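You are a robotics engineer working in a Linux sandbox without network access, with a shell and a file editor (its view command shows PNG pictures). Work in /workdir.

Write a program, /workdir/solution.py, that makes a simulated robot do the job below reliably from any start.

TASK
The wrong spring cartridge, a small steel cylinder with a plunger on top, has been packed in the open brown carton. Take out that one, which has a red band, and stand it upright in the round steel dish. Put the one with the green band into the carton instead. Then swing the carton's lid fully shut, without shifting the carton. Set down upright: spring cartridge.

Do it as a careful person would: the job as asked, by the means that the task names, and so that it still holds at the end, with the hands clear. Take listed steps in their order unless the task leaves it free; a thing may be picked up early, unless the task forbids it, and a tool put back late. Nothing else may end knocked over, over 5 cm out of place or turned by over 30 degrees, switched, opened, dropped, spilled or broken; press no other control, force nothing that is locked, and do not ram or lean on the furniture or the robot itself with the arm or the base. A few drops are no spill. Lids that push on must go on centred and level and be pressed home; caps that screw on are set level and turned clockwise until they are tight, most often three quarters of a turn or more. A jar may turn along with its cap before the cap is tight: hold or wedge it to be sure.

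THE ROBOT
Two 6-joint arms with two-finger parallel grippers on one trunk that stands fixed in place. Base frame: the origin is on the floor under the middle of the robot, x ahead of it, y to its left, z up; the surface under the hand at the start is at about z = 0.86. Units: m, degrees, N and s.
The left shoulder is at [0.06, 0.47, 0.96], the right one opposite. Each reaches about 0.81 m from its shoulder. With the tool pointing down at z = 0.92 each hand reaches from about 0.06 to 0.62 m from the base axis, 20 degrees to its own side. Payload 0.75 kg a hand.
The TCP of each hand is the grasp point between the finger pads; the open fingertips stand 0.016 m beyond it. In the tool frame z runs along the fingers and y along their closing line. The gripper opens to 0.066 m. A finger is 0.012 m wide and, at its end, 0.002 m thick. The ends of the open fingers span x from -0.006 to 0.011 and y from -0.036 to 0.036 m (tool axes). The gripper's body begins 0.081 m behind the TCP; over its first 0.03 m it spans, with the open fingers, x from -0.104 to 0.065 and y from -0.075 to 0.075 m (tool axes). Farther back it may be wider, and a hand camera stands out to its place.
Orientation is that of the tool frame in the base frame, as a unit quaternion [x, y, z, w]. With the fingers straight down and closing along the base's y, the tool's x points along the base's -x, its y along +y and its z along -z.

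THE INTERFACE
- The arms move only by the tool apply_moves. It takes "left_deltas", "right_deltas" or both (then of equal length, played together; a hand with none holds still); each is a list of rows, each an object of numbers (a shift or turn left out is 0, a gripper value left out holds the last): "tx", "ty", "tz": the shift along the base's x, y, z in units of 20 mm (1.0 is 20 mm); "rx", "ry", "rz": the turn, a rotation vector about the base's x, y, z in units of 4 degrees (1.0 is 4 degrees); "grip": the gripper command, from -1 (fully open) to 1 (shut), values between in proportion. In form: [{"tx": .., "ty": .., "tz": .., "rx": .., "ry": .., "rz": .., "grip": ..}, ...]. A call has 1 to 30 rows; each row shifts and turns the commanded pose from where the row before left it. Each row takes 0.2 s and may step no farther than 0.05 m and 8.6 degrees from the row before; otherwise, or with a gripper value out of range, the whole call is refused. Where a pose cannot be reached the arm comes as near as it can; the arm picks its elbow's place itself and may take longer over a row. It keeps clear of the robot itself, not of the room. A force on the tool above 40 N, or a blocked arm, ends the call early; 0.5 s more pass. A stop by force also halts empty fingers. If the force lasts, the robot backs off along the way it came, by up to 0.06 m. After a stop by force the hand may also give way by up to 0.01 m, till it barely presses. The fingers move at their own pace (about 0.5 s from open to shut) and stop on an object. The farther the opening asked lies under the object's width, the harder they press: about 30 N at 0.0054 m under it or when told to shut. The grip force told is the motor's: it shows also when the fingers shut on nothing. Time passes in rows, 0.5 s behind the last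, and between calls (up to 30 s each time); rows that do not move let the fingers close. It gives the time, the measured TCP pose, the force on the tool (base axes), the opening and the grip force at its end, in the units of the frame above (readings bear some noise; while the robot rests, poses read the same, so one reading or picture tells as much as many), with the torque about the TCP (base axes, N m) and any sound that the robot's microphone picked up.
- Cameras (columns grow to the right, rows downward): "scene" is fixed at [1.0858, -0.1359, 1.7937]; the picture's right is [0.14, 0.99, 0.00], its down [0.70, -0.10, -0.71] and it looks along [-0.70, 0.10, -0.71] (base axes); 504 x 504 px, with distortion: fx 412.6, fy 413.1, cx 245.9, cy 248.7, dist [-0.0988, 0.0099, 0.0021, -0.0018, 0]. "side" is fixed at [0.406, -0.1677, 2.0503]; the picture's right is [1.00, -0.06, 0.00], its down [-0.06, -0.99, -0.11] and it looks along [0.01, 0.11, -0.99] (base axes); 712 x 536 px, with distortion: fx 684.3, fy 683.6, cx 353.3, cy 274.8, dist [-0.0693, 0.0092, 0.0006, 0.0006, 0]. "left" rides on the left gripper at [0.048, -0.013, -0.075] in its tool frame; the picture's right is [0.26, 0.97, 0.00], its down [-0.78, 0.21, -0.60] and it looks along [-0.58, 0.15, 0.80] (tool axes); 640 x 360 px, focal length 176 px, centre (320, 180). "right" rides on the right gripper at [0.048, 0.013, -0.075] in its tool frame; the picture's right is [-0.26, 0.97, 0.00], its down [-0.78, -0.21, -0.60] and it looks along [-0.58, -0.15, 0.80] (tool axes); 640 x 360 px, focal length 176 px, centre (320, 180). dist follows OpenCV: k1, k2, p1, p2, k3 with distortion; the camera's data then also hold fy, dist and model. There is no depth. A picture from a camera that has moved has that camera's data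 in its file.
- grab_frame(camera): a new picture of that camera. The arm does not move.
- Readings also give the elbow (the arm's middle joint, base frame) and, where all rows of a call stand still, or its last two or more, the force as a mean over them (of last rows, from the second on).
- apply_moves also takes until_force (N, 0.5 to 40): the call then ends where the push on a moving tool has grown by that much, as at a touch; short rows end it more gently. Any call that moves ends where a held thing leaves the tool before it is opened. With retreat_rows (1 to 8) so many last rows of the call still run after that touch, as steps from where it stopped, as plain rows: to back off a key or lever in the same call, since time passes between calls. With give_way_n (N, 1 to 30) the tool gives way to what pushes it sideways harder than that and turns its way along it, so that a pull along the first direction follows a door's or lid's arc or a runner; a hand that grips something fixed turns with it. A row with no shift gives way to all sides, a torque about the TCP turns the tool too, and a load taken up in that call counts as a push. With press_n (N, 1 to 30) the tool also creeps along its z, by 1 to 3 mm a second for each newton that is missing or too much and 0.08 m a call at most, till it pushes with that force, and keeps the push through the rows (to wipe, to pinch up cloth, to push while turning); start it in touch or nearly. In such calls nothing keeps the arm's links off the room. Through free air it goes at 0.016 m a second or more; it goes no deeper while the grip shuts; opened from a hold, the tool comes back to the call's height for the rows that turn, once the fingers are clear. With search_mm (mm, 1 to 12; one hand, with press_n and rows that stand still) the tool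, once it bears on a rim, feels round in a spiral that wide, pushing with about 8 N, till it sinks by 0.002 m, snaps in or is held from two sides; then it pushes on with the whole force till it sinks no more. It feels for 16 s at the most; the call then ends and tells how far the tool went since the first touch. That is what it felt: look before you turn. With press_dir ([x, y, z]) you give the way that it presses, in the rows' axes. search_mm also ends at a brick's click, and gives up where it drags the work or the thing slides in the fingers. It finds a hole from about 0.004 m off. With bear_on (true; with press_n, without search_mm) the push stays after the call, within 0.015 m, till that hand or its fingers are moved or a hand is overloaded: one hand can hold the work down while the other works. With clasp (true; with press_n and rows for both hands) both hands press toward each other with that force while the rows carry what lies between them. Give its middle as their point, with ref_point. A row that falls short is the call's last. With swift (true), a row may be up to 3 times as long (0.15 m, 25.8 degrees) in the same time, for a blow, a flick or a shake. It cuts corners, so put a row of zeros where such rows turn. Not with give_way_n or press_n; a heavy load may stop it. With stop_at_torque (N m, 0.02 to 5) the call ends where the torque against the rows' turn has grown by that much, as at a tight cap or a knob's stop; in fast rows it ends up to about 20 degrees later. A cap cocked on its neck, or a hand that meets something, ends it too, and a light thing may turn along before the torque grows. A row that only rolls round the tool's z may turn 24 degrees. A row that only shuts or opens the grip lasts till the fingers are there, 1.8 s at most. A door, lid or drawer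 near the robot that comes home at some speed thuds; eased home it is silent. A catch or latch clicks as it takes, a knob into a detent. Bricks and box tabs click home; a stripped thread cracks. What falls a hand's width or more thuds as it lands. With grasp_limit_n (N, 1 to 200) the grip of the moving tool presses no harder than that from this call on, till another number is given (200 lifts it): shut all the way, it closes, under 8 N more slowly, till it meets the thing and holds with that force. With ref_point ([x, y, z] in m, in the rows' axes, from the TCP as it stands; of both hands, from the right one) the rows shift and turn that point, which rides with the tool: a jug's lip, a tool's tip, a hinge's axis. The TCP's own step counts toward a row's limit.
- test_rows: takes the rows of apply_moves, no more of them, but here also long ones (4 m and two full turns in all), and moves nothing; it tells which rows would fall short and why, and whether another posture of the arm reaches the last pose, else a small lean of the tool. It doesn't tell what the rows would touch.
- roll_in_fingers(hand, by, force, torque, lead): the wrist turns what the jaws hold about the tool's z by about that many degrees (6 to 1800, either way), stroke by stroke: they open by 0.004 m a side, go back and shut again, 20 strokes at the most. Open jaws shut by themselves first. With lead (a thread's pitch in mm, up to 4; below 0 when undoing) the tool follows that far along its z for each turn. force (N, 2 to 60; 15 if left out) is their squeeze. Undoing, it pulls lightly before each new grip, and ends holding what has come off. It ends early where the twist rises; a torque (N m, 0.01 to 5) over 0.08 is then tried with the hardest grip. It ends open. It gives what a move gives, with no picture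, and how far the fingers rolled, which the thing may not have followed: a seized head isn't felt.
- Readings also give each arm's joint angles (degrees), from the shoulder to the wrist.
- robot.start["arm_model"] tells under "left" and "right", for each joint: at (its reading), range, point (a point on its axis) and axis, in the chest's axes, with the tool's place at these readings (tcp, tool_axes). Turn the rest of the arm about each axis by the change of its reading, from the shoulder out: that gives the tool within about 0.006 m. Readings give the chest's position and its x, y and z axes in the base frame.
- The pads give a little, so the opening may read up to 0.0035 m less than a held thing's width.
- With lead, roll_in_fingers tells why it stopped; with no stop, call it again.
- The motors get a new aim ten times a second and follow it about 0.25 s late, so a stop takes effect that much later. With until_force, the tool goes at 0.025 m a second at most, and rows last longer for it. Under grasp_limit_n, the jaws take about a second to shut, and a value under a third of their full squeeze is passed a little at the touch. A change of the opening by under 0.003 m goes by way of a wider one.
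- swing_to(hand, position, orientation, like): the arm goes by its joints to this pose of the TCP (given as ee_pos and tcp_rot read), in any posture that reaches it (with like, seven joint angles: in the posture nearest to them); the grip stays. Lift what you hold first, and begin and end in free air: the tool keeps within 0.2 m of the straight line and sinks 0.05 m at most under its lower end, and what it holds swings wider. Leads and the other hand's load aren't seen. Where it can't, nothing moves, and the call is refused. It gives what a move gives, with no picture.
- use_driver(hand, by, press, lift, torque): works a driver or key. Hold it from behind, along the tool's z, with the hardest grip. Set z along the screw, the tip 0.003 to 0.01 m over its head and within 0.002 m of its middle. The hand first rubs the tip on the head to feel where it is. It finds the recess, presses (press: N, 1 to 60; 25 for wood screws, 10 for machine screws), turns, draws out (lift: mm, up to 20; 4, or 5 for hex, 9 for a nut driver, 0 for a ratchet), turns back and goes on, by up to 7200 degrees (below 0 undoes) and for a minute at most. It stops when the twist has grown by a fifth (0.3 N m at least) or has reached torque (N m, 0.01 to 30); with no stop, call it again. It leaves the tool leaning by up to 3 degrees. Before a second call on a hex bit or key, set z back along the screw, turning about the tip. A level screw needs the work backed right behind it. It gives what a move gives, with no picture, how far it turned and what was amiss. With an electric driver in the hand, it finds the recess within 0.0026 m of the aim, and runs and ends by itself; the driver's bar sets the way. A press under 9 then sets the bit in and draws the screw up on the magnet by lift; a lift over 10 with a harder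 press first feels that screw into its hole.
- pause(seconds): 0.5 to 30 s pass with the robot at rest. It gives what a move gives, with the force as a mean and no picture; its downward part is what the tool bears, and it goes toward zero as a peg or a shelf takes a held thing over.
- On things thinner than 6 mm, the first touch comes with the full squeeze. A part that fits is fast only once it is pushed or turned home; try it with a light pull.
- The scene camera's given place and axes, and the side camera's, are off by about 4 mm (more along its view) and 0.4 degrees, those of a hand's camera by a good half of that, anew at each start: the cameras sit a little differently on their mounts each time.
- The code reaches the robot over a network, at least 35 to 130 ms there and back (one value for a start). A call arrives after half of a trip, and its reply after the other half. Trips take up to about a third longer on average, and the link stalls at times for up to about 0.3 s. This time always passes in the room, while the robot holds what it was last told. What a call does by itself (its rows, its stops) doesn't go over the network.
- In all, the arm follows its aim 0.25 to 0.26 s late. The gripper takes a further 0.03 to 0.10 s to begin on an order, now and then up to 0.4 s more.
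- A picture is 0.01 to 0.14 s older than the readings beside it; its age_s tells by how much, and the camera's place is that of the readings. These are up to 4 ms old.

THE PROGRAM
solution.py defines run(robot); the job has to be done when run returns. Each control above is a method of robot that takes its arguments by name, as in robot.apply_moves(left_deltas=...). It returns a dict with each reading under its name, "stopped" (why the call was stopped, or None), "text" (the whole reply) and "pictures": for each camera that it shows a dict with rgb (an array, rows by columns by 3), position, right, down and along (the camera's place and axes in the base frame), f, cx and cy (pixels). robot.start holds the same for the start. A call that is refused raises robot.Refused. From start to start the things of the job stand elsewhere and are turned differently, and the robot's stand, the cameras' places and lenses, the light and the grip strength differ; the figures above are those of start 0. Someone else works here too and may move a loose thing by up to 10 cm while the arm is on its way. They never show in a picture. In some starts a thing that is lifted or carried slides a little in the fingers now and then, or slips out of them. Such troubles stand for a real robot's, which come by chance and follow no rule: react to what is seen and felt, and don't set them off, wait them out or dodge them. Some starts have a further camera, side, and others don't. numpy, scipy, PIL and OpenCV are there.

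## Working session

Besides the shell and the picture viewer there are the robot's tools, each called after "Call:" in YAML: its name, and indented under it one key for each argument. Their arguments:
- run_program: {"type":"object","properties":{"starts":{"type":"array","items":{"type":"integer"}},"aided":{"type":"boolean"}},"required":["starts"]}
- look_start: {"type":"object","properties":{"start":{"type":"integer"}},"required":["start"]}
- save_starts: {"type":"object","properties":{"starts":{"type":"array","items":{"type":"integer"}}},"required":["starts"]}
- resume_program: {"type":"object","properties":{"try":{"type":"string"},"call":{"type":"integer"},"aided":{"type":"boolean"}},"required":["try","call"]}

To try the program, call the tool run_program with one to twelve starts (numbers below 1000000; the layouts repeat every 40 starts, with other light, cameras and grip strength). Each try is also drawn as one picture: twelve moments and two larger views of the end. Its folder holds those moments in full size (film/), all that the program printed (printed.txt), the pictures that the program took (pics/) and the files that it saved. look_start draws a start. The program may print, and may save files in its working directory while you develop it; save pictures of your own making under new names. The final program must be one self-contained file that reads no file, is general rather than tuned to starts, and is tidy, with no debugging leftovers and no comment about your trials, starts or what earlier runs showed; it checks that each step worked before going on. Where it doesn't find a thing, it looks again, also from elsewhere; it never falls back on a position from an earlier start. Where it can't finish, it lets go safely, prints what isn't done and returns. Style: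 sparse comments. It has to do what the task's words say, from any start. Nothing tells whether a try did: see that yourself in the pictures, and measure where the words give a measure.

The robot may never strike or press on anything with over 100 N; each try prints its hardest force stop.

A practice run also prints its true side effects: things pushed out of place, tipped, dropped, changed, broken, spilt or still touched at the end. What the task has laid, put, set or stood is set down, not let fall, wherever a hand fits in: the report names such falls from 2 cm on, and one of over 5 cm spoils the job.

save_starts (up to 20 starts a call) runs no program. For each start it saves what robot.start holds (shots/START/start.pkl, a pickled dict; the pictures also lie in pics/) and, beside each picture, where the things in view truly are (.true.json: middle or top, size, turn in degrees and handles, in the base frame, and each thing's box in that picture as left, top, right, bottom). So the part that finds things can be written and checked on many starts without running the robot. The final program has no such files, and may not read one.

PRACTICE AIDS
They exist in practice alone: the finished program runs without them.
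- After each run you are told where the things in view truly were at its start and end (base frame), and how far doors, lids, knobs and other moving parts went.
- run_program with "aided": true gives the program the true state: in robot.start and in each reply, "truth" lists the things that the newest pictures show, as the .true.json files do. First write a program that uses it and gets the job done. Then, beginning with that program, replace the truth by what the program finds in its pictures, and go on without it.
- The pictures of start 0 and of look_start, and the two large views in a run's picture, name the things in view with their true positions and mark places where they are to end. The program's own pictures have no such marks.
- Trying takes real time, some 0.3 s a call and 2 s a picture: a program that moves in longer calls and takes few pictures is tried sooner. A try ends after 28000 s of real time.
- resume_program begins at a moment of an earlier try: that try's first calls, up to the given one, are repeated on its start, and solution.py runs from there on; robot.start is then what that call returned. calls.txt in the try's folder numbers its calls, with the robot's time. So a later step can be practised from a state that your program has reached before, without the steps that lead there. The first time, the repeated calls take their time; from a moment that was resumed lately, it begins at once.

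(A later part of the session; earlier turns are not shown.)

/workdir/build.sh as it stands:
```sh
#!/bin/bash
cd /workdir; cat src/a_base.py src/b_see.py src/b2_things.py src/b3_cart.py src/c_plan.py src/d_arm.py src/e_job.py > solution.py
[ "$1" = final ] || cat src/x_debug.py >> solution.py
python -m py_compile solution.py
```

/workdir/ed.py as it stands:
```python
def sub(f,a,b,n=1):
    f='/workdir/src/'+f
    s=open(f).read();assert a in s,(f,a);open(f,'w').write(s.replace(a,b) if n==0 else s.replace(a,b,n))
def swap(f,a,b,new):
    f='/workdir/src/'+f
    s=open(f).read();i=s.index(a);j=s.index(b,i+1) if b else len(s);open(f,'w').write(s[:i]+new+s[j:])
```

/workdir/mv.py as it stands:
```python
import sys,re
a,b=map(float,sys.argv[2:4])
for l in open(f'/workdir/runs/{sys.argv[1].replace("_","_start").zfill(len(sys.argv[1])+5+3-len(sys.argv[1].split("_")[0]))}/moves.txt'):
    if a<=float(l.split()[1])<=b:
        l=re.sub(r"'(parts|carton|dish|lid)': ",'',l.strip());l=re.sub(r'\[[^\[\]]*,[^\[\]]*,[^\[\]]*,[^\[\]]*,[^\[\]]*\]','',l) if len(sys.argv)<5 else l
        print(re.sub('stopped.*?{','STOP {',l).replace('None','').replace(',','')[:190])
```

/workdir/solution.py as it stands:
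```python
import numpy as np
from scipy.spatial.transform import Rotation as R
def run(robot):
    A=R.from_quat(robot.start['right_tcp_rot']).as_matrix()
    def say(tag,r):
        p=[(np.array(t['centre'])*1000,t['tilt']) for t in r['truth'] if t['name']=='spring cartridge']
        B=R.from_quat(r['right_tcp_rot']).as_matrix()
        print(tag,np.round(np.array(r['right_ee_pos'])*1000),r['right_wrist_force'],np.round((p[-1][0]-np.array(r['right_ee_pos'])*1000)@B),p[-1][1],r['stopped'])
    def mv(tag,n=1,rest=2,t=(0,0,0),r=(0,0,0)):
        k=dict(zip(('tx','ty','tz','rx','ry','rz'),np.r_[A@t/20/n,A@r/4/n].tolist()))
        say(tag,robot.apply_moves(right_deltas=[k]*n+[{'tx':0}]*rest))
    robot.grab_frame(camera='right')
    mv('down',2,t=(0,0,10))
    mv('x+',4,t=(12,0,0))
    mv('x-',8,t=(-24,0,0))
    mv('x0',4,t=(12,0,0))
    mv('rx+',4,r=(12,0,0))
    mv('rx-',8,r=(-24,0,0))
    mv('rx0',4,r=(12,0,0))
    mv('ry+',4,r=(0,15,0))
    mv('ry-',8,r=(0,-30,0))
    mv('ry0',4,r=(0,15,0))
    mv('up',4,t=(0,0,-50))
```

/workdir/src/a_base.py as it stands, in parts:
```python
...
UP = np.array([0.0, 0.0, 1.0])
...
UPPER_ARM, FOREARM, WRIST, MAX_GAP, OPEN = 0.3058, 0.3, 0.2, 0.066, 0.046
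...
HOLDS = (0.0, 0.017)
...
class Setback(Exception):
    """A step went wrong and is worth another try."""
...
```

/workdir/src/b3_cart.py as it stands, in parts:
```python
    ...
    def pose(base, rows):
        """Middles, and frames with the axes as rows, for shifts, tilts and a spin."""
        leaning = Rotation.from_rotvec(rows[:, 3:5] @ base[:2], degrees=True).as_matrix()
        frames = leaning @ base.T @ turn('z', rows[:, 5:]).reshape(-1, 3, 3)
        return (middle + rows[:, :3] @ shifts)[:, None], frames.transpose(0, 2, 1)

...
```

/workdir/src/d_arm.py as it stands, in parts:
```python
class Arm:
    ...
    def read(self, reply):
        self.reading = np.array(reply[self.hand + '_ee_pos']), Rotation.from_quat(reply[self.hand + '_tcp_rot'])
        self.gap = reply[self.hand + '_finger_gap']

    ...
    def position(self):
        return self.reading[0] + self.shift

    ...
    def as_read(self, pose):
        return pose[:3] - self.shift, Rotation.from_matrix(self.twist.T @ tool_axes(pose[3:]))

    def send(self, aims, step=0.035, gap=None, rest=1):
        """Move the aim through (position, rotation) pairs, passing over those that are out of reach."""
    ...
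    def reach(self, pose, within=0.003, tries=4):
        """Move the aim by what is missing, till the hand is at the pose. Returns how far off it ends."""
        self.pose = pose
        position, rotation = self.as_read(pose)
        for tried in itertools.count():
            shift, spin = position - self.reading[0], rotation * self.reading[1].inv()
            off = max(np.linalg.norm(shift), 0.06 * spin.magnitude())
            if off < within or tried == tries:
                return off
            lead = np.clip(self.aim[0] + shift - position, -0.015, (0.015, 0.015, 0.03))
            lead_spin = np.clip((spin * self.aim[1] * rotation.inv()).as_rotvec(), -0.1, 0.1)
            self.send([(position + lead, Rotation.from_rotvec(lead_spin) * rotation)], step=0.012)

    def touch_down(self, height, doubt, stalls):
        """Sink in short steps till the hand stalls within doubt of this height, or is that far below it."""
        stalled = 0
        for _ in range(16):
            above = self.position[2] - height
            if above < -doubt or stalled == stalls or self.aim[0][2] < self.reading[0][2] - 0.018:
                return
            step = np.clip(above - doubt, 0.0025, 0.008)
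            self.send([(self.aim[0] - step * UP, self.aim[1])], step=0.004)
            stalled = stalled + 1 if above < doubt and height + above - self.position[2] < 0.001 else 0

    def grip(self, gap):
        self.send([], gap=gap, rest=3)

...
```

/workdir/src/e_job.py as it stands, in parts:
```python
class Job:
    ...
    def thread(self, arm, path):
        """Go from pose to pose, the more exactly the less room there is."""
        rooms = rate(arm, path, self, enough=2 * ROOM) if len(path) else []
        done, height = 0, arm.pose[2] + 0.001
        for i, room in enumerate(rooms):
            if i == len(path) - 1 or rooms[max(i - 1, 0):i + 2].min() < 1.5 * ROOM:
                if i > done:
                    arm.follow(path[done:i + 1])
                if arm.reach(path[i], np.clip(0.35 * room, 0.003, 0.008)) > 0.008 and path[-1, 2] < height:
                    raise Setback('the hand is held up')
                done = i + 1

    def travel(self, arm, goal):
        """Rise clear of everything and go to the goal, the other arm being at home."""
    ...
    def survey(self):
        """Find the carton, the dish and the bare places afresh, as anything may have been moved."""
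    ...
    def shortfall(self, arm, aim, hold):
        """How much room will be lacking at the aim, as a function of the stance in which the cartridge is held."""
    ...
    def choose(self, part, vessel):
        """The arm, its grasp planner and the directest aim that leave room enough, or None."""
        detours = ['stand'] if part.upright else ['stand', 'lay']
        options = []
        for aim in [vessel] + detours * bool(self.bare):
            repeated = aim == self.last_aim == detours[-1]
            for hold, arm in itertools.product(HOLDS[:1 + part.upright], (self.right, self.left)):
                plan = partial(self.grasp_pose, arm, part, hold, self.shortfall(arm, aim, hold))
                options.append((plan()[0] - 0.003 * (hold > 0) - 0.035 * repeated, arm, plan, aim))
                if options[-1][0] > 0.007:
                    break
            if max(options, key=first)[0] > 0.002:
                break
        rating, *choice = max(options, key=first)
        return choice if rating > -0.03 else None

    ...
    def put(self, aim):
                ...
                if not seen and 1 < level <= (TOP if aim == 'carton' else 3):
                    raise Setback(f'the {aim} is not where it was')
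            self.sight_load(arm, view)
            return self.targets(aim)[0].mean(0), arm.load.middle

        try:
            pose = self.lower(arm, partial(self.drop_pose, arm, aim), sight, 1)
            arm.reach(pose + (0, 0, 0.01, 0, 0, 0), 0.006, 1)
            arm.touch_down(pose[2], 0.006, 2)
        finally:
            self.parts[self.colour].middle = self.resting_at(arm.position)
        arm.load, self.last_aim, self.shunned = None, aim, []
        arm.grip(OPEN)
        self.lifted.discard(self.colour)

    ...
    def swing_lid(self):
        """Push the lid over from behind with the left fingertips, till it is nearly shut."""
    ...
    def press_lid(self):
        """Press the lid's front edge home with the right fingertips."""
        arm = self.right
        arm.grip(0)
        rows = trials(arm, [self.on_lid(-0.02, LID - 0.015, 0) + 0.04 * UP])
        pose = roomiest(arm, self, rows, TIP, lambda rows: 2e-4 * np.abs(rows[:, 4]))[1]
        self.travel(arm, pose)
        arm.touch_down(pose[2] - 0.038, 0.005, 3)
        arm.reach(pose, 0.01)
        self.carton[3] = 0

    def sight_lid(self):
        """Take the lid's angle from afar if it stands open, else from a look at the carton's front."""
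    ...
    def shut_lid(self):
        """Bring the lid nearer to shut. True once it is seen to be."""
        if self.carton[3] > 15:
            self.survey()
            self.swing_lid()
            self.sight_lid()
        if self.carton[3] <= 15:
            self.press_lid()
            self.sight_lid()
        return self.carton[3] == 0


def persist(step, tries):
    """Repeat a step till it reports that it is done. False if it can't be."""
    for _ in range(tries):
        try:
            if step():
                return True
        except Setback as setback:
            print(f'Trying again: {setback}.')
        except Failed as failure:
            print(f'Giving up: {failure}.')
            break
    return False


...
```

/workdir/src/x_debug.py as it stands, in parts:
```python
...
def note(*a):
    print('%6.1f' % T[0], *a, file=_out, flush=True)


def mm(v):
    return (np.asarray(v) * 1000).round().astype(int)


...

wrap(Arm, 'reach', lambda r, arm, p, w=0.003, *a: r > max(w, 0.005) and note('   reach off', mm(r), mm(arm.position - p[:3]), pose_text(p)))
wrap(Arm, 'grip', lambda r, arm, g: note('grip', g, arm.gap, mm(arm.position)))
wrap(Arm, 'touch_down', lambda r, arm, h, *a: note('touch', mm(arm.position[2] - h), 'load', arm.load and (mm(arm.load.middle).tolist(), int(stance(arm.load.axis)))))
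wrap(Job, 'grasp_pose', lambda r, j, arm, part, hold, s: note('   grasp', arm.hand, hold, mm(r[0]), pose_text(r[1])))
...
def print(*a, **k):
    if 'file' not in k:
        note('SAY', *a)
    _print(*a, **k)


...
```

Call:
resume_program:
  try: "030_start114"
  call: 136
  aided: true

```text
start 114: the program ran to its end; ended at 216 s after 12 calls; force stops 0; side effects: none; picture: runs/032_start114/film.png
truly, at the start (base frame, m): spring cartridge middle [0.45, -0.049, 0.876], turned -90.0 degrees; dish top [0.47, -0.25, 0.874], turned -90.0 degrees; spring cartridge middle [0.342, -0.29, 0.873], turned 103.0 degrees; parts carton middle [0.45, -0.05, 0.916], turned 0.0 degrees; carton lid middle [0.45, 0.061, 1.054], turned to 110.1 degrees (shut 0.0, open 175.0); cartridge plunger middle [0.342, -0.29, 0.892], slid to -0.0 (shut 0.0, open 0.009); tare key middle [0.52, 0.446, 0.888], slid to -0.0 (shut 0.0, open 0.002); sample key middle [0.52, 0.42, 0.888], slid to -0.0 (shut 0.0, open 0.002); tester power switch middle [0.528, 0.62, 0.895], turned to -35.0 degrees (shut -35.0, open 35.0); gauge zero key middle [0.579, 0.285, 0.985], slid to -0.0 (shut 0.0, open 0.002); gauge spindle middle [0.589, 0.285, 0.998], slid to -0.0 (shut 0.0, open 0.03); lifting lever middle [0.579, 0.221, 1.044], turned to 0.0 degrees (shut 0.0, open 30.0); steel parts dish middle [0.47, -0.25, 0.881], turned -90.0 degrees; counting scale middle [0.61, 0.47, 0.886], turned -90.0 degrees; carton tuck flap middle [0.45, 0.077, 1.128], turned to -4.0 degrees (shut -4.0, open 35.0); bagged timing belt middle [0.62, -0.43, 0.865], turned 16.0 degrees
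truly, at the end (base frame, m): spring cartridge middle [0.47, -0.249, 0.887], turned -91.0 degrees; dish top [0.47, -0.25, 0.874], turned -90.0 degrees; spring cartridge middle [0.434, -0.041, 0.876], turned -174.0 degrees; parts carton middle [0.45, -0.049, 0.916], turned 0.0 degrees; carton lid middle [0.45, 0.062, 1.053], turned to 110.6 degrees (shut 0.0, open 175.0); cartridge plunger middle [0.434, -0.041, 0.895], slid to -0.0 (shut 0.0, open 0.009); cartridge plunger middle [0.47, -0.249, 0.906], slid to -0.0 (shut 0.0, open 0.009); steel parts dish middle [0.47, -0.25, 0.881], turned -90.0 degrees; carton tuck flap middle [0.45, 0.079, 1.128], turned to -4.0 degrees (shut -4.0, open 35.0); bagged adjusting bolt middle [0.673, -0.188, 0.865], turned -7.0 degrees; bagged guide strips middle [0.706, -0.131, 0.864], turned 14.0 degrees; long adjusting screw middle [0.658, -0.256, 0.866], turned -33.0 degrees; short adjusting bolt middle [0.658, -0.264, 0.864], turned -25.0 degrees; round spring post middle [0.678, -0.234, 0.862], turned -174.0 degrees; round spring post middle [0.692, -0.221, 0.862], turned 171.0 degrees; bagged adjusting bolt top middle [0.711, -0.191, 0.863], turned to 0.3 degrees (shut 0.0, open 70.0)
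truly, parts that move: carton lid turns from 0 (shut) to 175 (open) degrees: 110.1 at the start, 110.1 to 110.6 on the way, 110.6 at the end; cartridge plunger slides from 0 (shut) to 9 (open) mm: -0 at the start, -0 to -0 on the way, -0 at the end; tare key slides from 0 (shut) to 2 (open) mm: -0 at the start, -0 to -0 on the way, -0 at the end; sample key slides from 0 (shut) to 2 (open) mm: -0 at the start, -0 to -0 on the way, -0 at the end; tester power switch turns from -35 (shut) to 35 (open) degrees: -35 at the start, -35 to -35 on the way, -35 at the end; gauge zero key slides from 0 (shut) to 2 (open) mm: -0 at the start, -0 to -0 on the way, -0 at the end; gauge spindle slides from 0 (shut) to 30 (open) mm: -0 at the start, -0 to -0 on the way, -0 at the end; lifting lever turns from 0 (shut) to 30 (open) degrees: 0 at the start, 0 to 0 on the way, 0 at the end
down [454. -53. 905.] [14.9, 11.7, 20.9] [  5. -20.  27.] 2 None
x+ [458. -44. 905.] [-16.4, -21.4, 9.1] [  5. -20.  27.] 1 None
x- [447. -55. 905.] [15.7, 18.9, 19.7] [  6. -19.  28.] 4 None
x0 [449. -52. 905.] [-17.2, -19.3, 10.7] [  4. -20.  28.] 0 None
rx+ [451. -51. 900.] [-18.2, -18.9, 3.3] [  5. -17.  27.] 0 None
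rx- [448. -46. 909.] [6.7, 11.0, 22.4] [  4. -22.  29.] 0 None
rx0 [449. -48. 905.] [-14.1, -14.4, 7.7] [  4. -17.  27.] 7 None
ry+ [451. -48. 903.] [8.6, 8.2, 17.4] [ -0. -18.  28.] 0 None
ry- [451. -46. 903.] [4.2, 5.6, 13.4] [  7. -17.  26.] 0 None
ry0 [449. -52. 904.] [-5.5, -6.1, 15.3] [  2. -18.  28.] 0 None
up [444. -56. 923.] [-9.1, -10.5, -6.2] [  6. -16.  48.] 0 None
```

```bash
cd /workdir && python - <<'E'
import re
s=open('solution.py').read()
i=s.index("    mv('down'")
s=s[:i]+"""    mv('rx-',2,0,r=(-12,0,0),t=(0,0,5))
    mv('rx+',3,0,r=(24,0,0))
    mv('rx0',2,r=(-12,0,0))
    mv('up',4,t=(0,0,-50))
"""
open('solution.py','w').write(s)
E
python br.py 30_127 400 440 | grep -v "route\|way " | cut -c1-150; python mv.py 30_127 410 428; for d in runs/0[23]*; do grep -h "lidseen\|touch.*None" $d/trace.txt 2>/dev/null| awk '{printf "%s ", $2=="touch" ? "t"$3 : $3"/"$4}'; [ -f $d/trace.txt ] && echo -n "| "; done
```

```text
 410.4 #74 call 271 scene {[([454, -199, 887], 0), ([447, 45, 876], 0)], [453, -201], [450, 50, 0.0], 3.8}
 410.4 #75 call 272 side {[([454, -199, 887], 0), ([447, 45, 876], 0)], [453, -201], [450, 50, 0.0], 3.8}
 410.4 #76 call 273 right {[([454, -199, 887], 0), ([447, 45, 876], 0)], [453, -201], [450, 50, 0.0], 3.8}
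 410.4    at [ 395 -109 1079] want [ 394 -109 1078][70 40  0] dz -5 E [ 5.2  1.3 -6.1] gap 0.0
 410.4    hand [ 4 -6 -4] [1.3 3.7 0.2] 0.74
 410.4    hand [ 2 -2  8] [-1.1  3.  -0.1] 0.72
 410.4    hand [-5 -4 14] [ 2.3  2.  -2.1] 0.5
 410.4    hand [ -7 -15   0] [ 4.9  1.3 -1.5] 0.46
 410.4    hand [ 4 -6 -4] [1.3 3.7 0.2] 0.74
 410.4 lidseen 0.0 3.8 open 0.34
 410.4 BEGIN press_lid
 414.3 grip 0 0.0 [ 395 -108 1076]
 427.5 touch -5 load None
 432.8 #77 call 290 scene {[([454, -199, 887], 0), ([447, 45, 876], 0)], [453, -201], [450, 50, 0.0], 1.1}
 432.8 #78 call 291 side {[([454, -199, 887], 0), ([447, 45, 876], 0)], [453, -201], [450, 50, 0.0], 1.1}
 432.8 #79 call 292 right {[([454, -199, 887], 0), ([447, 45, 876], 0)], [453, -201], [450, 50, 0.0], 1.1}
 432.8    at [ 390 -104 1074] want [ 392 -103 1078][71 40  0] dz -9 E [ 6.3  5.  -6.1] gap 0.0
 432.8    hand [0 5 9] [-2.  -0.1 -0. ] 0.74
 432.8    hand [-2 -2 10] [-0.6 -0.6 -0.3] 0.61
 432.8    hand [-4  5  6] [-1.8 -0.9 -0.3] 0.44
 432.8    hand [-14  22  -2] [-4.4 -4.1 -3.4] 0.45
 432.8    hand [0 5 9] [-2.  -0.1 -0. ] 0.74
 432.8 lidseen 0.0 1.1 open 0.25
 438.6 SAY Done.
 438.6 DONE 293 {[([454, -199, 887], 0), ([447, 45, 876], 0)], [453, -201], [450, 50, 0.0], 1.1}

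270 410.4 right 2 [ 395 -109 1084] 0.0 25.7 [-13.4 -11.5 -9.4]   {[([454 -199 887] 0) ([447 45 876] 0)] [453 -201] [450 50 0.0] 3.8}
274 414.3 right 3 [ 395 -108 1085] 0.0 26.0 [-9.4 -8.6 -5.4]   {[([454 -199 887] 0) ([447 45 876] 0)] [453 -201] [450 50 0.0] 3.8}
275 415.9 right 5 [ 424  -22 1030] 0.0 26.4 [-15.3 -20.3 -8.5]   {[([454 -199 887] 0) ([447 45 876] 0)] [453 -201] [450 50 0.0] 3.8}
276 416.9 right 2 [ 426  -17 1040] 0.0 25.8 [-16.6 -22.1 -10.5]   {[([454 -199 887] 0) ([447 45 876] 0)] [453 -201] [450 50 0.0] 3.8}
277 418.2 right 4 [ 427  -15 1036] 0.0 25.5 [0.2 0.6 4.7]   {[([454 -199 887] 0) ([447 45 876] 0)] [453 -201] [450 50 0.0] 3.8}
278 419.6 right 4 [ 427  -14 1029] 0.0 25.9 [4.1 4.6 6.9]   {[([454 -199 887] 0) ([447 45 876] 0)] [453 -201] [450 50 0.0] 3.8}
279 421.0 right 4 [ 427  -14 1022] 0.0 25.7 [3.5 4.5 7.3]   {[([454 -199 887] 0) ([447 45 876] 0)] [453 -201] [450 50 0.0] 3.8}
280 422.4 right 4 [ 427  -14 1013] 0.0 26.1 [2.5 3.6 8.2]   {[([454 -199 887] 0) ([447 45 876] 0)] [453 -201] [450 50 0.0] 3.8}
281 423.6 right 3 [ 427  -15 1005] 0.0 25.7 [4.2 6.0 6.6]   {[([454 -199 887] 0) ([447 45 876] 0)] [453 -201] [450 50 0.0] 3.8}
282 424.6 right 2 [ 427  -14 1003] 0.0 25.8 [4.8 5.2 7.7]   {[([454 -199 887] 0) ([447 45 876] 0)] [453 -201] [450 50 0.0] 3.8}
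283 425.5 right 2 [ 427  -14 1002] 0.0 25.6 [4.8 5.6 8.6]   {[([454 -199 887] 0) ([447 45 876] 0)] [453 -201] [450 50 0.0] 3.2}
284 426.5 right 2 [ 427  -14 1000] 0.0 25.8 [5.3 5.4 8.7]   {[([454 -199 887] 0) ([447 45 876] 0)] [453 -201] [450 50 0.0] 2.7}
285 427.5 right 2 [427 -14 996] 0.0 25.6 [4.9 6.0 8.1]   {[([454 -199 887] 0) ([447 45 876] 0)] [453 -201] [450 50 0.0] 1.3}
4/3.8 t2 0/-0.0 | 4/3.8 t0 0/-0.0 | 4/3.8 t5 0/-0.0 | | | 4/3.8 t4 0/-0.0 | 4/3.8 t1 0/-0.0 | 3/3.9 t3 0/-0.0 | 4/3.8 t-4 0/-0.0 | 4/3.9 t6 0/-0.0 | 3/3.8 t4 0/-0.0 | 4/3.9 t0 0/-0.0 | 3.0/3.8 t-4 0.0/-0.0 | 3.0/3.8 t0 0.0/-0.0 | 0.0/3.3 t-3 0.0/-0.0 | 3.0/3.8 t-4 0.0/-0.0 | 3.0/3.9 t5 0.0/-0.0 | | 0.0/1.1 t4 0.0/-0.0 | 3.0/3.8 t0 0.0/-0.0 | | 3.0/3.8 t2 0.0/-0.0 | 3.0/3.9 t3 0.0/-0.0 | 3.0/3.8 t-4 0.0/-0.0 | 0.0/0.9 t2 0.0/-0.0 | 3.0/3.8 t-3 0.0/-0.0 | 3.0/3.8 t0 0.0/-0.0 | 3.0/3.8 t-1 0.0/-0.0 | | | 0.0/3.8 t-5 0.0/1.1 | 3.0/3.9 t2 0.0/-0.0 | 
```

Call:
resume_program:
  try: "030_start114"
  call: 136
  aided: true

```text
start 114: the program ran to its end; ended at 200 s after 5 calls; force stops 0; side effects: none; picture: runs/033_start114/film.png
truly, at the start (base frame, m): spring cartridge middle [0.45, -0.049, 0.876], turned -90.0 degrees; dish top [0.47, -0.25, 0.874], turned -90.0 degrees; spring cartridge middle [0.342, -0.29, 0.873], turned 103.0 degrees; parts carton middle [0.45, -0.05, 0.916], turned 0.0 degrees; carton lid middle [0.45, 0.061, 1.054], turned to 110.1 degrees (shut 0.0, open 175.0); cartridge plunger middle [0.342, -0.29, 0.892], slid to -0.0 (shut 0.0, open 0.009); tare key middle [0.52, 0.446, 0.888], slid to -0.0 (shut 0.0, open 0.002); sample key middle [0.52, 0.42, 0.888], slid to -0.0 (shut 0.0, open 0.002); tester power switch middle [0.528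, 0.62, 0.895], turned to -35.0 degrees (shut -35.0, open 35.0); gauge zero key middle [0.579, 0.285, 0.985], slid to -0.0 (shut 0.0, open 0.002); gauge spindle middle [0.589, 0.285, 0.998], slid to -0.0 (shut 0.0, open 0.03); lifting lever middle [0.579, 0.221, 1.044], turned to 0.0 degrees (shut 0.0, open 30.0); steel parts dish middle [0.47, -0.25, 0.881], turned -90.0 degrees; counting scale middle [0.61, 0.47, 0.886], turned -90.0 degrees; carton tuck flap middle [0.45, 0.077, 1.128], turned to -4.0 degrees (shut -4.0, open 35.0); bagged timing belt middle [0.62, -0.43, 0.865], turned 16.0 degrees
truly, at the end (base frame, m): spring cartridge middle [0.47, -0.249, 0.887], turned -91.0 degrees; dish top [0.47, -0.25, 0.874], turned -90.0 degrees; spring cartridge middle [0.44, -0.04, 0.876], turned -170.0 degrees; parts carton middle [0.45, -0.05, 0.916], turned 0.0 degrees; carton lid middle [0.45, 0.062, 1.054], turned to 110.3 degrees (shut 0.0, open 175.0); cartridge plunger middle [0.44, -0.04, 0.895], slid to -0.0 (shut 0.0, open 0.009); cartridge plunger middle [0.47, -0.249, 0.906], slid to -0.0 (shut 0.0, open 0.009); steel parts dish middle [0.47, -0.25, 0.881], turned -90.0 degrees; carton tuck flap middle [0.45, 0.077, 1.128], turned to -4.0 degrees (shut -4.0, open 35.0); bagged adjusting bolt middle [0.673, -0.188, 0.865], turned -7.0 degrees; bagged guide strips middle [0.706, -0.131, 0.864], turned 14.0 degrees; long adjusting screw middle [0.658, -0.256, 0.866], turned -33.0 degrees; short adjusting bolt middle [0.658, -0.264, 0.864], turned -25.0 degrees; round spring post middle [0.678, -0.234, 0.862], turned -174.0 degrees; round spring post middle [0.692, -0.221, 0.862], turned 171.0 degrees; bagged adjusting bolt top middle [0.711, -0.191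, 0.863], turned to 0.3 degrees (shut 0.0, open 70.0)
truly, parts that move: carton lid turns from 0 (shut) to 175 (open) degrees: 110.1 at the start, 110.1 to 110.3 on the way, 110.3 at the end; cartridge plunger slides from 0 (shut) to 9 (open) mm: -0 at the start, -0 to -0 on the way, -0 at the end; tare key slides from 0 (shut) to 2 (open) mm: -0 at the start, -0 to -0 on the way, -0 at the end; sample key slides from 0 (shut) to 2 (open) mm: -0 at the start, -0 to -0 on the way, -0 at the end; tester power switch turns from -35 (shut) to 35 (open) degrees: -35 at the start, -35 to -35 on the way, -35 at the end; gauge zero key slides from 0 (shut) to 2 (open) mm: -0 at the start, -0 to -0 on the way, -0 at the end; gauge spindle slides from 0 (shut) to 30 (open) mm: -0 at the start, -0 to -0 on the way, -0 at the end; lifting lever turns from 0 (shut) to 30 (open) degrees: 0 at the start, 0 to 0 on the way, 0 at the end
rx- [452. -51. 909.] [9.2, 10.0, 20.7] [  4. -23.  29.] 0 None
rx+ [448. -50. 897.] [-19.7, -18.4, -2.9] [ 6. -9. 22.] 1 None
rx0 [448. -52. 886.] [18.4, 19.3, 8.2] [ 10. -12.   8.] 1 None
up [446. -55. 917.] [-2.6, -3.0, -9.4] [ 13. -11.  41.] 0 None
```

```bash
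cd /workdir && python mv.py 30_127 36 92 a | sed 's/{.*(\[\(.*\)\] [0-9]*) (.*//' | cut -c1-130; python br.py 30_127 39 80 | grep "way" | grep -v "\[20 20 20 20 20 20 20 20 20" | cut -c1-150
```

```text
23 36.2 right 3 [448  60 912] 0.046 0.0 [-10.6 -16.0 0.2] [57.8 54.4 0.0 34.7 -14.6 68.3 -5.6]  
24 37.3 right 3 [446  53 895] 0.046 0.0 [-8.5 -15.5 0.3] [58.0 55.9 0.0 34.5 -15.4 70.2 -5.6]  
26 39.6 right 3 [446  54 896] 0.021 32.7 [-12.2 -20.4 0.0] [58.0 56.1 0.0 34.0 -15.3 70.5 -5.6]  
27 41.3 right 3 [446  54 896] 0.021 32.5 [-1.6 -3.1 -2.1] [57.7 56.1 0.0 33.9 -14.2 70.6 -2.6]  
28 42.5 right 3 [446  54 896] 0.021 33.4 [11.4 19.6 -2.5] [57.6 56.0 0.0 34.0 -13.8 70.4 -2.4]  
29 43.5 right 2 [446  55 898] 0.021 32.4 [10.6 16.4 4.7] [57.5 55.5 0.0 34.6 -13.4 69.8 -2.2] STOP 
32 47.1 right 3 [447  60 899] 0.021 33.1 [14.2 23.0 0.6] [56.9 55.5 0.0 34.4 -10.7 68.3 -3.5]  
33 48.3 right 3 [448  59 902] 0.021 32.6 [-3.2 -3.4 -10.5] [56.7 55.5 0.0 33.9 -10.5 68.7 -3.8]  
34 49.5 right 2 [450  61 917] 0.021 33.0 [-2.9 -6.0 -1.6] [56.7 54.0 0.0 34.5 -10.7 67.7 -3.9] STOP 
37 53.3 right 3 [449  60 909] 0.021 32.4 [-0.2 0.2 1.8] [56.7 53.0 0.0 37.9 -10.9 65.2 0.2] STOP 
40 57.3 right 3 [455  70 927] 0.021 33.0 [-15.9 -22.9 -2.8] [55.7 53.3 0.0 34.7 -7.3 64.5 -6.6]  
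41 58.6 right 3 [456  69 910] 0.021 33.1 [10.9 15.5 4.0] [55.5 52.6 0.0 39.3 -7.1 60.0 -6.8] STOP 
44 62.0 right 3 [455  67 916] 0.021 33.2 [-11.2 -18.8 -8.0] [55.5 52.7 0.0 37.8 -7.1 62.1 -7.0]  
45 63.0 right 2 [455  70 929] 0.021 32.4 [-15.5 -20.9 -6.4] [55.5 52.8 0.0 35.2 -6.3 63.8 -7.8]  
46 64.1 right 2 [456  69 920] 0.021 32.9 [-15.9 -25.9 -5.3] [55.4 51.4 0.0 39.9 -6.8 59.6 -7.0] STOP 
49 67.9 right 3 [455  66 921] 0.021 33.3 [17.3 24.7 0.2] [56.2 51.4 0.0 39.7 -9.9 61.0 -1.0]  
50 69.1 right 3 [453  63 927] 0.021 32.7 [17.3 23.8 -2.1] [56.3 50.4 0.0 40.3 -10.1 61.7 -0.4]  
51 70.1 right 2 [452  63 934] 0.021 32.6 [-6.5 -9.7 -1.5] [56.4 49.4 0.0 41.1 -10.2 61.3 -0.3] STOP 
54 73.8 right 3 [450  60 930] 0.021 33.0 [18.3 26.7 0.4] [56.4 49.4 0.0 41.4 -10.3 62.3 -0.4]  
55 75.0 right 3 [449  58 944] 0.021 33.5 [18.2 26.8 -0.4] [56.4 48.0 0.0 41.5 -10.2 63.1 -0.4]  
56 76.2 right 3 [446  56 959] 0.021 33.4 [-1.5 -1.9 -10.1] [56.4 46.8 0.0 41.0 -9.7 64.7 -1.2]  
57 77.4 right 3 [444  53 985] 0.021 32.7 [20.7 31.9 4.4] [56.4 44.4 0.0 41.0 -9.8 65.7 -1.3]  
58 78.0 right 6 [444  52 985] 0.021 32.8 [2.0 2.0 1.4] [56.4 44.3 0.0 41.1 -9.9 65.9 -1.3] STOP 
61 82.8 right 6 [ 427   26 1040] 0.021 32.9 [6.1 10.9 -4.4] [56.5 37.3 0.0 42.7 -9.6 72.7 -2.3]  
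62 84.0 right 3 [ 422   25 1059] 0.021 33.3 [-0.6 0.0 -11.2] [56.7 36.3 0.0 41.0 -9.2 74.4 -2.6]  
63 86.4 right 9 [ 460 -201 1055] 0.021 32.8 [18.0 12.2 4.7] [31.8 11.7 0.0 77.9 5.5 72.3 -29.4]  
64 87.3 right 2 [ 454 -204 1058] 0.021 32.9 [18.8 10.8 4.5] [32.2 10.3 0.0 79.2 4.5 72.4 -28.9]  
66 89.5 right 2 [ 458 -201 1061] 0.021 33.2 [-16.7 -9.7 -10.8] [32.2 13.3 0.0 73.9 4.4 77.2 -29.0]  
67 90.5 right 2 [ 460 -202 1057] 0.021 33.2 [-1.8 -1.7 2.0] [32.2 13.9 0.0 73.8 4.0 77.3 -29.0]  
  39.6    way [446  55 892][ 62  20 -13] [ 425   29 1057][52 32 -9] [-40   9  15  19  20  20  20  20  20  20  20  20]
  43.5    way [446  55 895][ 57  22 -10] [ 419   22 1060][52 31 -6] [ 5 11 19 20 20 20 20 20 20 20 20 20]
  49.5    way [450  61 914][57 26 -8] [ 424   28 1049][52 32 -6] [13 20 20 20 20 20 20 20 20 20]
  53.3    way [449  60 906][53 26 -7] [ 431   29 1056][58 32 -7] [ 7 19 20 20 20 20 20 20 20 20 20]
  58.6    way [456  69 906][58 30 -6] [ 433   30 1056][58 33 -6] [13 19 20 20 20 20 20 20 20 20 20]
  64.1    way [456  69 917][58 31 -6] [ 426   28 1052][53 31 -6] [16 20 20 20 20 20 20 20 20 20]
  78.0    way [444  52 981][53 31 -6] [ 422   23 1056][53 31 -6] [20 20 20 20 20 20]
```

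```bash
cd /workdir && cat > t_hd.py <<'E'
import glob,re
for d in sorted(glob.glob('runs/0*')):
    try: L=open(d+'/trace.txt').read().split('\n')
    except: continue
    if int(d[5:8])<20: continue
    o=[];g=[]
    for l in L:
        if ' found ' in l: g=[]
        m=re.search(r'grasp (\w+) (\S+) (\S+)',l)
        if m: g.append(f"{m[1][0]}{'H' if m[2]!='0.0' else 'b'}{m[3]}")
        m=re.search(r"choose \('(\w)', '(\w+)', '(\w+)', np.int64\((\S+?)\)",l)
        if m and (m[2]=='head' or int(m[4])<8): o.append(f"{m[3]}[{' '.join(g[:-1][:4])}]->{m[1]}{m[2][0]}{m[4]}")
        if 'held up' in l: o.append('HELD')
        if 'DONE' in l: e=re.search(r"'carton': (\[.*?\])",l); end=e and e[1]
    if o: print(d[5:],' '.join(o),end)
E
python t_hd.py
```

```text
020_start41 dish[rb4 lb-26 rH7 lH-29]->rh7 carton[rb1 lb-1 rH4 lH0]->rh4 [450, 50, 0.0]
020_start45 dish[rb-2 lb-118 rH2 lH-130]->rh2 carton[rb-8 lb-6 rH-4 lH-3]->lb-6 [531, 15, -1.0]
020_start47 carton[rb-2 lb-2 rH1 lH2]->lh2 [450, 50, 0.0]
020_start49 dish[rb7 lb-510 rH10]->rh10 dish[rb1 lb-515 rH8 lH-522]->rh8 dish[rb6 lb-537 rH14]->rh14 dish[rb-10 lb-547 rH1 lH-554]->rh1 [498, -2, 0.0]
020_start51 dish[rb1 lb-977 rH4 lH-987]->rb1 [499, -99, 0.0]
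026_start45 stand[rb-22 lb-116 rH-11 lH-124]->lb-4 carton[rb-14 lb0 rH-8 lH0]->lb0 [550, 51, 0.0]
026_start49 dish[rb7]->rb7 carton[rb5 lb-9 rH10 lH-6]->rh10 [500, 0, 0.0]
026_start85 stand[rb-28 lb-93 rH-18 lH-101]->lb-4 carton[rb-15 lb2 rH-13 lH2]->lb2 [548, 54, -1.0]
026_start87 dish[rb2 lb-85 rH5 lH-95]->rh5 stand[rb-28 lb-111 rH-13 lH-116]->lh-1 carton[rb0 lb0 rH4 lH1]->rh4 carton[rb0 lb0 rH4 lH2]->rh4 [450, 51, 0.0]
026_start89 dish[rb-24 lb-558 rH-19 lH-565]->rh-19 HELD HELD [332, -549, -178.0]
026_start99 dish[rb4 lb-348 rH10 lH-359]->rh10 carton[rb3 lb-2 rH4 lH-2]->rb3 [500, 0, 0.0]
029_start89 dish[rb-24 lb-564 rH-16 lH-570]->rh-16 stand[rb-20 lb-172 rb3 lb-152]->rb3 stand[rb-15 lb-105 rb7]->rb7 [500, 0, 0.0]
030_start112 dish[rb7 lb-527 rH11]->rh11 [500, -50, 0.0]
030_start114 carton[rb4 lb-90 rH13]->rh13 [450, -50, 0.0]
030_start121 HELD dish[rb1 lb-28 rH8 lH-26]->rh8 lay[rb-22 lb-75 rb-13 lb-51]->rb-8 HELD lay[rb-22 lb-88 rb-12 lb-63]->rb-7 HELD lay[rb-22 lb-92 rb-14 lb-65]->rb-5 HELD lay[rb-16 lb-92 rb-8 lb-62]->rb-2 HELD lay[rb-23 lb-92 rb-16 lb-66]->rb-10 lay[rb-8 lb-36 rb-1 lb-1]->lb5 carton[rb5 lb1 rH11]->rh11 [449, 29, 2.0]
030_start127 carton[rb-3 lb-2 rH1 lH1]->rh1 carton[rb-3 lb-2 rH1 lH1]->lb-2 [450, 50, 0.0]
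030_start129 lay[rb-51 lb-580 rb-39 lb-60]->rb-8 stand[rb0 lb-514 rb7]->rb7 carton[rb5 lb-10 rH11]->rh11 [498, 0, -1.0]
```

```bash
cd /workdir && python br.py 30_121 138 445 | grep "way \[4\|held\|reach off\|found\|grip 0 " | grep -v "\[20 20 20 20" | cut -c1-140; python mv.py 30_121 165 176; python mv.py 30_121 228 237;  python mv.py 30_121 291 300; python mv.py 30_121 358 366;  python mv.py 30_121 432 446
```

```text
 138.8 found red [374  97 875] [ 5. -9. -1.] 0.51
 163.0    reach off 7 [ 1 -1 -7] [370  92 943][101  42   9]
 174.0    reach off 8 [-1  2  8] [374  90 898][111  45   7]
 174.0 SAY Trying again: the hand is held up.
 178.3    reach off 9 [ 2 -4 -7] [377  85 913][111  45   7]
 202.9 found red [376  89 875] [ 5. -8. -1.] 0.55
 230.3    reach off 6 [ 0  0 -6] [383  86 943][122  50  -3]
 236.8    reach off 16 [-1  2 16] [374  87 913][127  53  -5]
 236.8 SAY Trying again: the hand is held up.
 241.1    reach off 6 [ 3 -1 -5] [374  87 928][127  50  -3]
 263.3 found red [376  85 875] [ 5. -8. -1.] 0.56
 295.3    reach off 6 [-2  1  5] [377  80 913][94 47 21]
 299.6    reach off 12 [ -1  -1 -11] [377  80 898][94 44 21]
 299.6 SAY Trying again: the hand is held up.
 334.3 found red [370  85 876] [ 5. -8. -1.] 0.55
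 365.4    reach off 9 [-1  1  9] [372  95 913][114  43   3]
 365.4 SAY Trying again: the hand is held up.
 370.0    reach off 10 [  0   1 -10] [377  84 928][114  46   5]
 403.3 found red [368  86 875] [ 5. -8. -1.] 0.56
106 165.0 right 2 [376  91 926] 0.0459 0.3 [-22.4 -23.6 -2.1]   {[([369 98 875] 95) ([240 -209 873] 0)] [470 -150] [449 50 0.0] 110.5}
108 167.0 right 3 [376  90 917] 0.0459 0.0 [5.3 5.7 5.1]   {[([369 98 875] 95) ([240 -209 873] 0)] [470 -150] [449 50 0.0] 110.5}
109 168.0 right 2 [375  89 909] 0.0459 0.2 [9.0 9.4 3.4]   {[([369 98 875] 95) ([240 -209 873] 0)] [470 -150] [449 50 0.0] 110.5}
110 168.9 right 2 [374  90 909] 0.0459 0.1 [10.5 11.1 1.1]   {[([369 98 875] 95) ([240 -209 873] 0)] [470 -150] [449 50 0.0] 110.5}
111 169.9 right 2 [374  90 909] 0.0459 0.0 [1.6 1.8 -1.0]   {[([369 98 875] 95) ([240 -209 873] 0)] [470 -150] [449 50 0.0] 110.5}
112 170.9 right 2 [374  91 912] 0.0459 0.1 [-12.6 -14.3 1.3]   {[([369 98 875] 95) ([240 -209 873] 0)] [470 -150] [449 50 0.0] 110.6}
113 172.1 right 3 [372  92 908] 0.0459 0.0 [-20.8 -23.4 6.1]   {[([369 98 875] 95) ([240 -209 873] 0)] [470 -150] [449 50 0.0] 110.6}
114 173.1 right 2 [372  92 907] 0.0459 0.2 [-16.9 -18.6 9.9]   {[([369 99 875] 95) ([240 -209 873] 0)] [470 -150] [449 50 0.0] 110.7}
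115 174.0 right 2 [373  93 906] 0.0459 0.0 [-10.6 -11.6 17.1]   {[([370 99 875] 95) ([240 -209 873] 0)] [470 -150] [449 51 0.0] 110.7}
116 175.4 right 3 [373  89 905] 0.0459 0.1 [17.0 25.1 12.9]   {[([369 98 875] 95) ([240 -209 873] 0)] [470 -150] [449 50 0.0] 110.8}
154 228.4 right 2 [383  86 938] 0.0459 0.1 [9.4 11.2 2.3]   {[([371 92 875] 95) ([240 -209 873] 0)] [470 -150] [452 44 1.0] 111.8}
155 229.3 right 2 [383  86 937] 0.0459 0.0 [14.4 14.7 1.1]   {[([371 92 875] 95) ([240 -209 873] 0)] [470 -150] [452 44 1.0] 111.8}
156 230.3 right 2 [383  86 937] 0.0459 0.2 [17.6 18.8 0.1]   {[([371 92 875] 95) ([240 -209 873] 0)] [470 -150] [452 44 1.0] 111.8}
157 231.3 right 2 [379  90 928] 0.0459 0.0 [18.5 18.8 -0.3]   {[([371 92 875] 95) ([240 -209 873] 0)] [470 -150] [452 44 1.0] 111.8}
159 233.5 right 3 [374  89 930] 0.0459 0.1 [19.9 22.3 5.8]   {[([369 89 876] 95) ([240 -209 873] 0)] [470 -150] [450 42 2.0] 112.6}
160 234.6 right 3 [374  89 931] 0.0459 0.0 [13.1 16.6 13.1]   {[([368 89 875] 95) ([240 -209 873] 0)] [470 -150] [449 42 2.0] 112.6}
161 235.8 right 3 [373  89 930] 0.0459 0.1 [-14.2 -10.0 16.1]   {[([368 88 875] 95) ([240 -209 873] 0)] [470 -150] [449 42 2.0] 112.7}
162 236.8 right 2 [373  89 930] 0.0459 0.1 [-15.7 -11.6 20.2]   {[([368 88 875] 95) ([240 -209 873] 0)] [470 -150] [449 41 2.0] 112.7}
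202 292.4 right 3 [374  85 920] 0.0459 0.0 [3.5 6.6 7.2]   {[([372 87 875] 95) ([240 -209 873] 0)] [470 -150] [454 41 3.0] 114.2}
203 293.3 right 2 [374  82 918] 0.0459 0.1 [-13.1 -9.2 8.7]   {[([372 87 875] 95) ([240 -209 873] 0)] [470 -150] [454 41 3.0] 114.5}
204 294.3 right 2 [375  82 918] 0.0459 0.2 [-9.3 -5.0 11.1]   {[([372 87 875] 95) ([240 -209 873] 0)] [470 -150] [454 41 3.0] 114.6}
205 295.3 right 2 [375  81 918] 0.0459 0.1 [-20.3 -14.9 11.8]   {[([372 87 875] 95) ([240 -209 873] 0)] [470 -150] [454 41 3.0] 114.6}
206 296.5 right 3 [384  73 885] 0.0456 0.1 [-18.4 -19.0 4.4]   {[([372 87 875] 95) ([240 -209 873] 0)] [470 -150] [454 41 3.0] 114.6}
207 297.7 right 3 [381  77 887] 0.0459 0.1 [-20.6 -22.1 0.4]   {[([372 87 875] 95) ([240 -209 873] 0)] [470 -150] [454 41 3.0] 114.7}
208 298.6 right 2 [379  79 889] 0.0459 0.0 [9.4 8.7 0.2]   {[([371 87 875] 95) ([240 -209 873] 0)] [470 -150] [453 41 3.0] 114.7}
209 299.6 right 2 [376  79 886] 0.0459 0.2 [16.8 16.1 -3.0]   {[([370 87 875] 95) ([240 -209 873] 0)] [470 -150] [452 41 2.0] 114.8}
246 358.1 right 3 [378 103 957] 0.0456 0.0 [-20.5 -26.3 -4.8]   {[([369 90 875] 95) ([240 -209 873] 0)] [470 -150] [450 42 2.0] 114.2}
247 359.2 right 3 [378 104 941] 0.0456 0.1 [-21.3 -24.6 -3.0]   {[([368 95 875] 95) ([240 -209 873] 0)] [470 -150] [449 46 1.0] 114.1}
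248 360.4 right 3 [375  98 928] 0.0459 0.0 [5.5 7.4 4.1]   {[([368 95 875] 95) ([240 -209 873] 0)] [470 -150] [449 46 1.0] 114.1}
250 362.4 right 3 [372  96 922] 0.0459 0.1 [20.0 22.9 12.4]   {[([368 95 876] 95) ([240 -209 873] 0)] [470 -150] [448 46 1.0] 114.2}
251 363.4 right 2 [373  96 922] 0.0459 0.1 [19.6 22.9 16.7]   {[([368 95 875] 95) ([240 -209 873] 0)] [470 -150] [448 46 0.0] 114.2}
252 364.4 right 2 [373  96 923] 0.0459 0.0 [14.6 15.5 19.9]   {[([368 95 875] 95) ([240 -209 873] 0)] [470 -150] [448 46 0.0] 114.2}
253 365.4 right 2 [371  96 923] 0.0456 0.1 [-6.7 -7.1 14.3]   {[([368 95 875] 95) ([240 -209 873] 0)] [470 -150] [448 45 1.0] 114.2}
301 433.5 right 3 [370  88 908] 0.0459 0.1 [-22.6 -23.3 -0.5]   {[([366 85 875] 95) ([240 -209 873] 0)] [470 -150] [448 39 3.0] 114.8}
302 434.5 right 2 [368  91 913] 0.0459 0.0 [-21.8 -23.6 -0.3]   {[([366 85 875] 95) ([240 -209 873] 0)] [470 -150] [448 39 3.0] 114.8}
303 435.7 right 3 [371  86 900] 0.0459 0.0 [-6.9 -9.4 3.0]   {[([366 85 875] 95) ([240 -209 873] 0)] [470 -150] [448 39 3.0] 114.8}
304 436.6 right 2 [368  83 890] 0.0459 0.1 [11.8 11.7 2.0]   {[([366 85 875] 95) ([240 -209 873] 0)] [470 -150] [448 39 3.0] 114.8}
305 437.6 right 2 [369  85 896] 0.0459 0.0 [-12.2 -12.1 -0.7]   {[([366 85 875] 95) ([240 -209 873] 0)] [470 -150] [448 39 3.0] 114.8}
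306 438.8 right 3 [371  81 889] 0.0459 0.1 [2.6 1.4 3.7]   {[([366 85 875] 95) ([240 -209 873] 0)] [470 -150] [448 39 3.0] 114.8}
307 439.8 right 2 [370  81 885] 0.0456 0.0 [-13.3 -15.4 2.5]   {[([366 85 875] 95) ([240 -209 873] 0)] [470 -150] [448 39 3.0] 114.8}
309 441.5 right 2 [370  81 885] 0.0456 0.0 [-6.8 -7.0 3.9]   {[([366 85 875] 95) ([240 -209 873] 0)] [470 -150] [448 39 3.0] 114.8}
310 442.4 right 2 [370  80 884] 0.0456 0.0 [-9.5 -8.3 4.4]   {[([366 85 875] 95) ([240 -209 873] 0)] [470 -150] [448 39 3.0] 114.9}
311 443.4 right 2 [372  78 885] 0.0456 0.0 [-21.8 -21.2 4.1]   {[([366 85 875] 95) ([240 -209 873] 0)] [470 -150] [448 39 3.0] 114.9}
313 445.7 right 3 [372  78 882] 0.0216 23.6 [-18.5 -18.5 3.2]   {[([364 88 876] 94) ([240 -209 873] 0)] [470 -150] [448 39 3.0] 115.4}
```

```bash
cd /workdir && python - <<'E'
from ed import *
sub('d_arm.py','''        position, rotation = self.as_read(pose)
        for tried in itertools.count():
            shift, spin = position - self.reading[0], rotation * self.reading[1].inv()
            off = max(np.linalg.norm(shift), 0.06 * spin.magnitude())
            if off < within or tried == tries:
                return off
            lead = np.clip(self.aim[0] + shift - position, -0.015, (0.015, 0.015, 0.03))
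''','''        position, rotation = self.as_read(pose)
        last = np.zeros(3)
        for tried in itertools.count():
            shift, spin = position - self.reading[0], rotation * self.reading[1].inv()
            if max(np.linalg.norm(shift), 0.06 * spin.magnitude()) < within or tried == tries:
                return
            # A stretched arm overshoots.
            last = shift * (0.5 if shift @ last < 0 else 1)
            lead = np.clip(self.aim[0] + last - position, -0.015, (0.015, 0.015, 0.03))
''')
sub('d_arm.py',"till the hand is at the pose. Returns how far off it ends.","till the hand is at the pose.")
swap('d_arm.py','    def touch_down','    def grip','''    def touch_down(self, height, stalls):
        """Sink in short steps till the hand stalls at about this height. False if it meets nothing."""
        stalled = 0
        for _ in range(24):
            above = self.position[2] - height
            if stalled == stalls or self.aim[0][2] < self.reading[0][2] - 0.018:
                return True
            if above < -0.016:
                break
            self.send([(self.aim[0] - np.clip(above - 0.006, 0.0025, 0.008) * UP, self.aim[1])], step=0.004)
            stalled = stalled + 1 if above < 0.006 and height + above - self.position[2] < 0.001 else 0
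        return False

    def release(self):
        """Open. A plunger's head whose rim has bitten into a pad would go with it, so it is rocked loose."""
        bitten, self.load = self.gap < 0.0121, None
        self.grip(OPEN)
        if bitten:
            self.send([(self.aim[0], self.aim[1] * Rotation.from_euler('x', angle, degrees=True)) for angle in (-12, 12, 0)])

''')
sub('e_job.py','''                if arm.reach(path[i], np.clip(0.35 * room, 0.003, 0.008)) > 0.008 and path[-1, 2] < height:
                    raise Setback('the hand is held up')
''','''                arm.reach(path[i], np.clip(0.35 * room, 0.003, 0.008))
                off = arm.position - path[i, :3]
                if max(np.hypot(*off[:2]), off[2]) > 0.008 and path[-1, 2] < height:
                    raise Setback('the hand is held up')
''')
swap('e_job.py',"        for aim in [vessel] + detours","        rating, *choice","""        for aim, hold in itertools.product([vessel] + detours * bool(self.bare), HOLDS[:1 + part.upright]):
            repeated = aim == self.last_aim == detours[-1]
            for arm in (self.right, self.left):
                plan = partial(self.grasp_pose, arm, part, hold, self.shortfall(arm, aim, hold))
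                options.append((plan()[0] - 0.004 * (hold > 0) - 0.035 * repeated, arm, plan, aim))
                if options[-1][0] > 0.007:
                    break
            if max(options, key=first)[0] > -0.002:
                break
""")
sub('e_job.py',"            arm.touch_down(pose[2], 0.006, 2)\n","            if not arm.touch_down(pose[2], 2):\n                raise Setback('the cartridge found no floor')\n")
sub('e_job.py',"        arm.load, self.last_aim, self.shunned = None, aim, []\n        arm.grip(OPEN)\n","        self.last_aim, self.shunned = aim, []\n        arm.release()\n")
sub('e_job.py','''        """Press the lid's front edge home with the right fingertips."""''','''        """Press the lid's front edge home with the right fingertips. True if it was felt to stop."""''')
sub('e_job.py','''        arm.touch_down(pose[2] - 0.038, 0.005, 3)
        arm.reach(pose, 0.01)
        self.carton[3] = 0
''','''        home = arm.touch_down(pose[2] - 0.038, 3)
        arm.reach(pose, 0.01)
        return home
''')
swap('e_job.py','''        """Bring the lid nearer to shut''','\n\ndef persist','''        """Bring the lid nearer to shut. True once it is felt and seen to be."""
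        if self.carton[3] > 15:
            self.survey()
            self.swing_lid()
            self.sight_lid()
        if self.carton[3] > 15:
            return False
        home = self.press_lid()
        self.sight_lid()
        return home and self.carton[3] == 0
''')
sub('x_debug.py',"lambda r, arm, p, w=0.003, *a: r > max(w, 0.005) and note('   reach off', mm(r),","lambda r, arm, p, w=0.003, *a: (r := np.linalg.norm(arm.position - p[:3])) > max(w, 0.005) and note('   reach off', mm(r),")
sub('x_debug.py',"note('touch', mm(arm.position[2] - h), 'load',","note('touch', mm(arm.position[2] - h), 'load' if r else 'NOSTALL',")
E
grep -h "touch.*load (" runs/0[23]*/trace.txt | awk '{print $3}' | sort -n | uniq -c | tr '\n' ';'; echo; for d in runs/0[23]*; do [ -f $d/moves.txt ] && awk '$3=="right"||$3=="left"{match($0,/\] 0\.0[0-9]* /); g=substr($0,RSTART+2,RLENGTH-3)+0; if(g>0.04&&p>0.009&&p<0.017) printf "%s ", p; p=g}' $d/moves.txt; done; ./build.sh
```

```text
      3 -7;      1 -6;      2 -5;      1 -4;      7 -3;     16 -2;     19 -1;      9 0;      9 1;      1 2;      1 3;      1 4;      1 5;      1 14;
0.0129 0.0129 0.0127 0.0129 0.0128 0.0128 0.0129 0.0127 0.0127 0.0114 0.013 
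```

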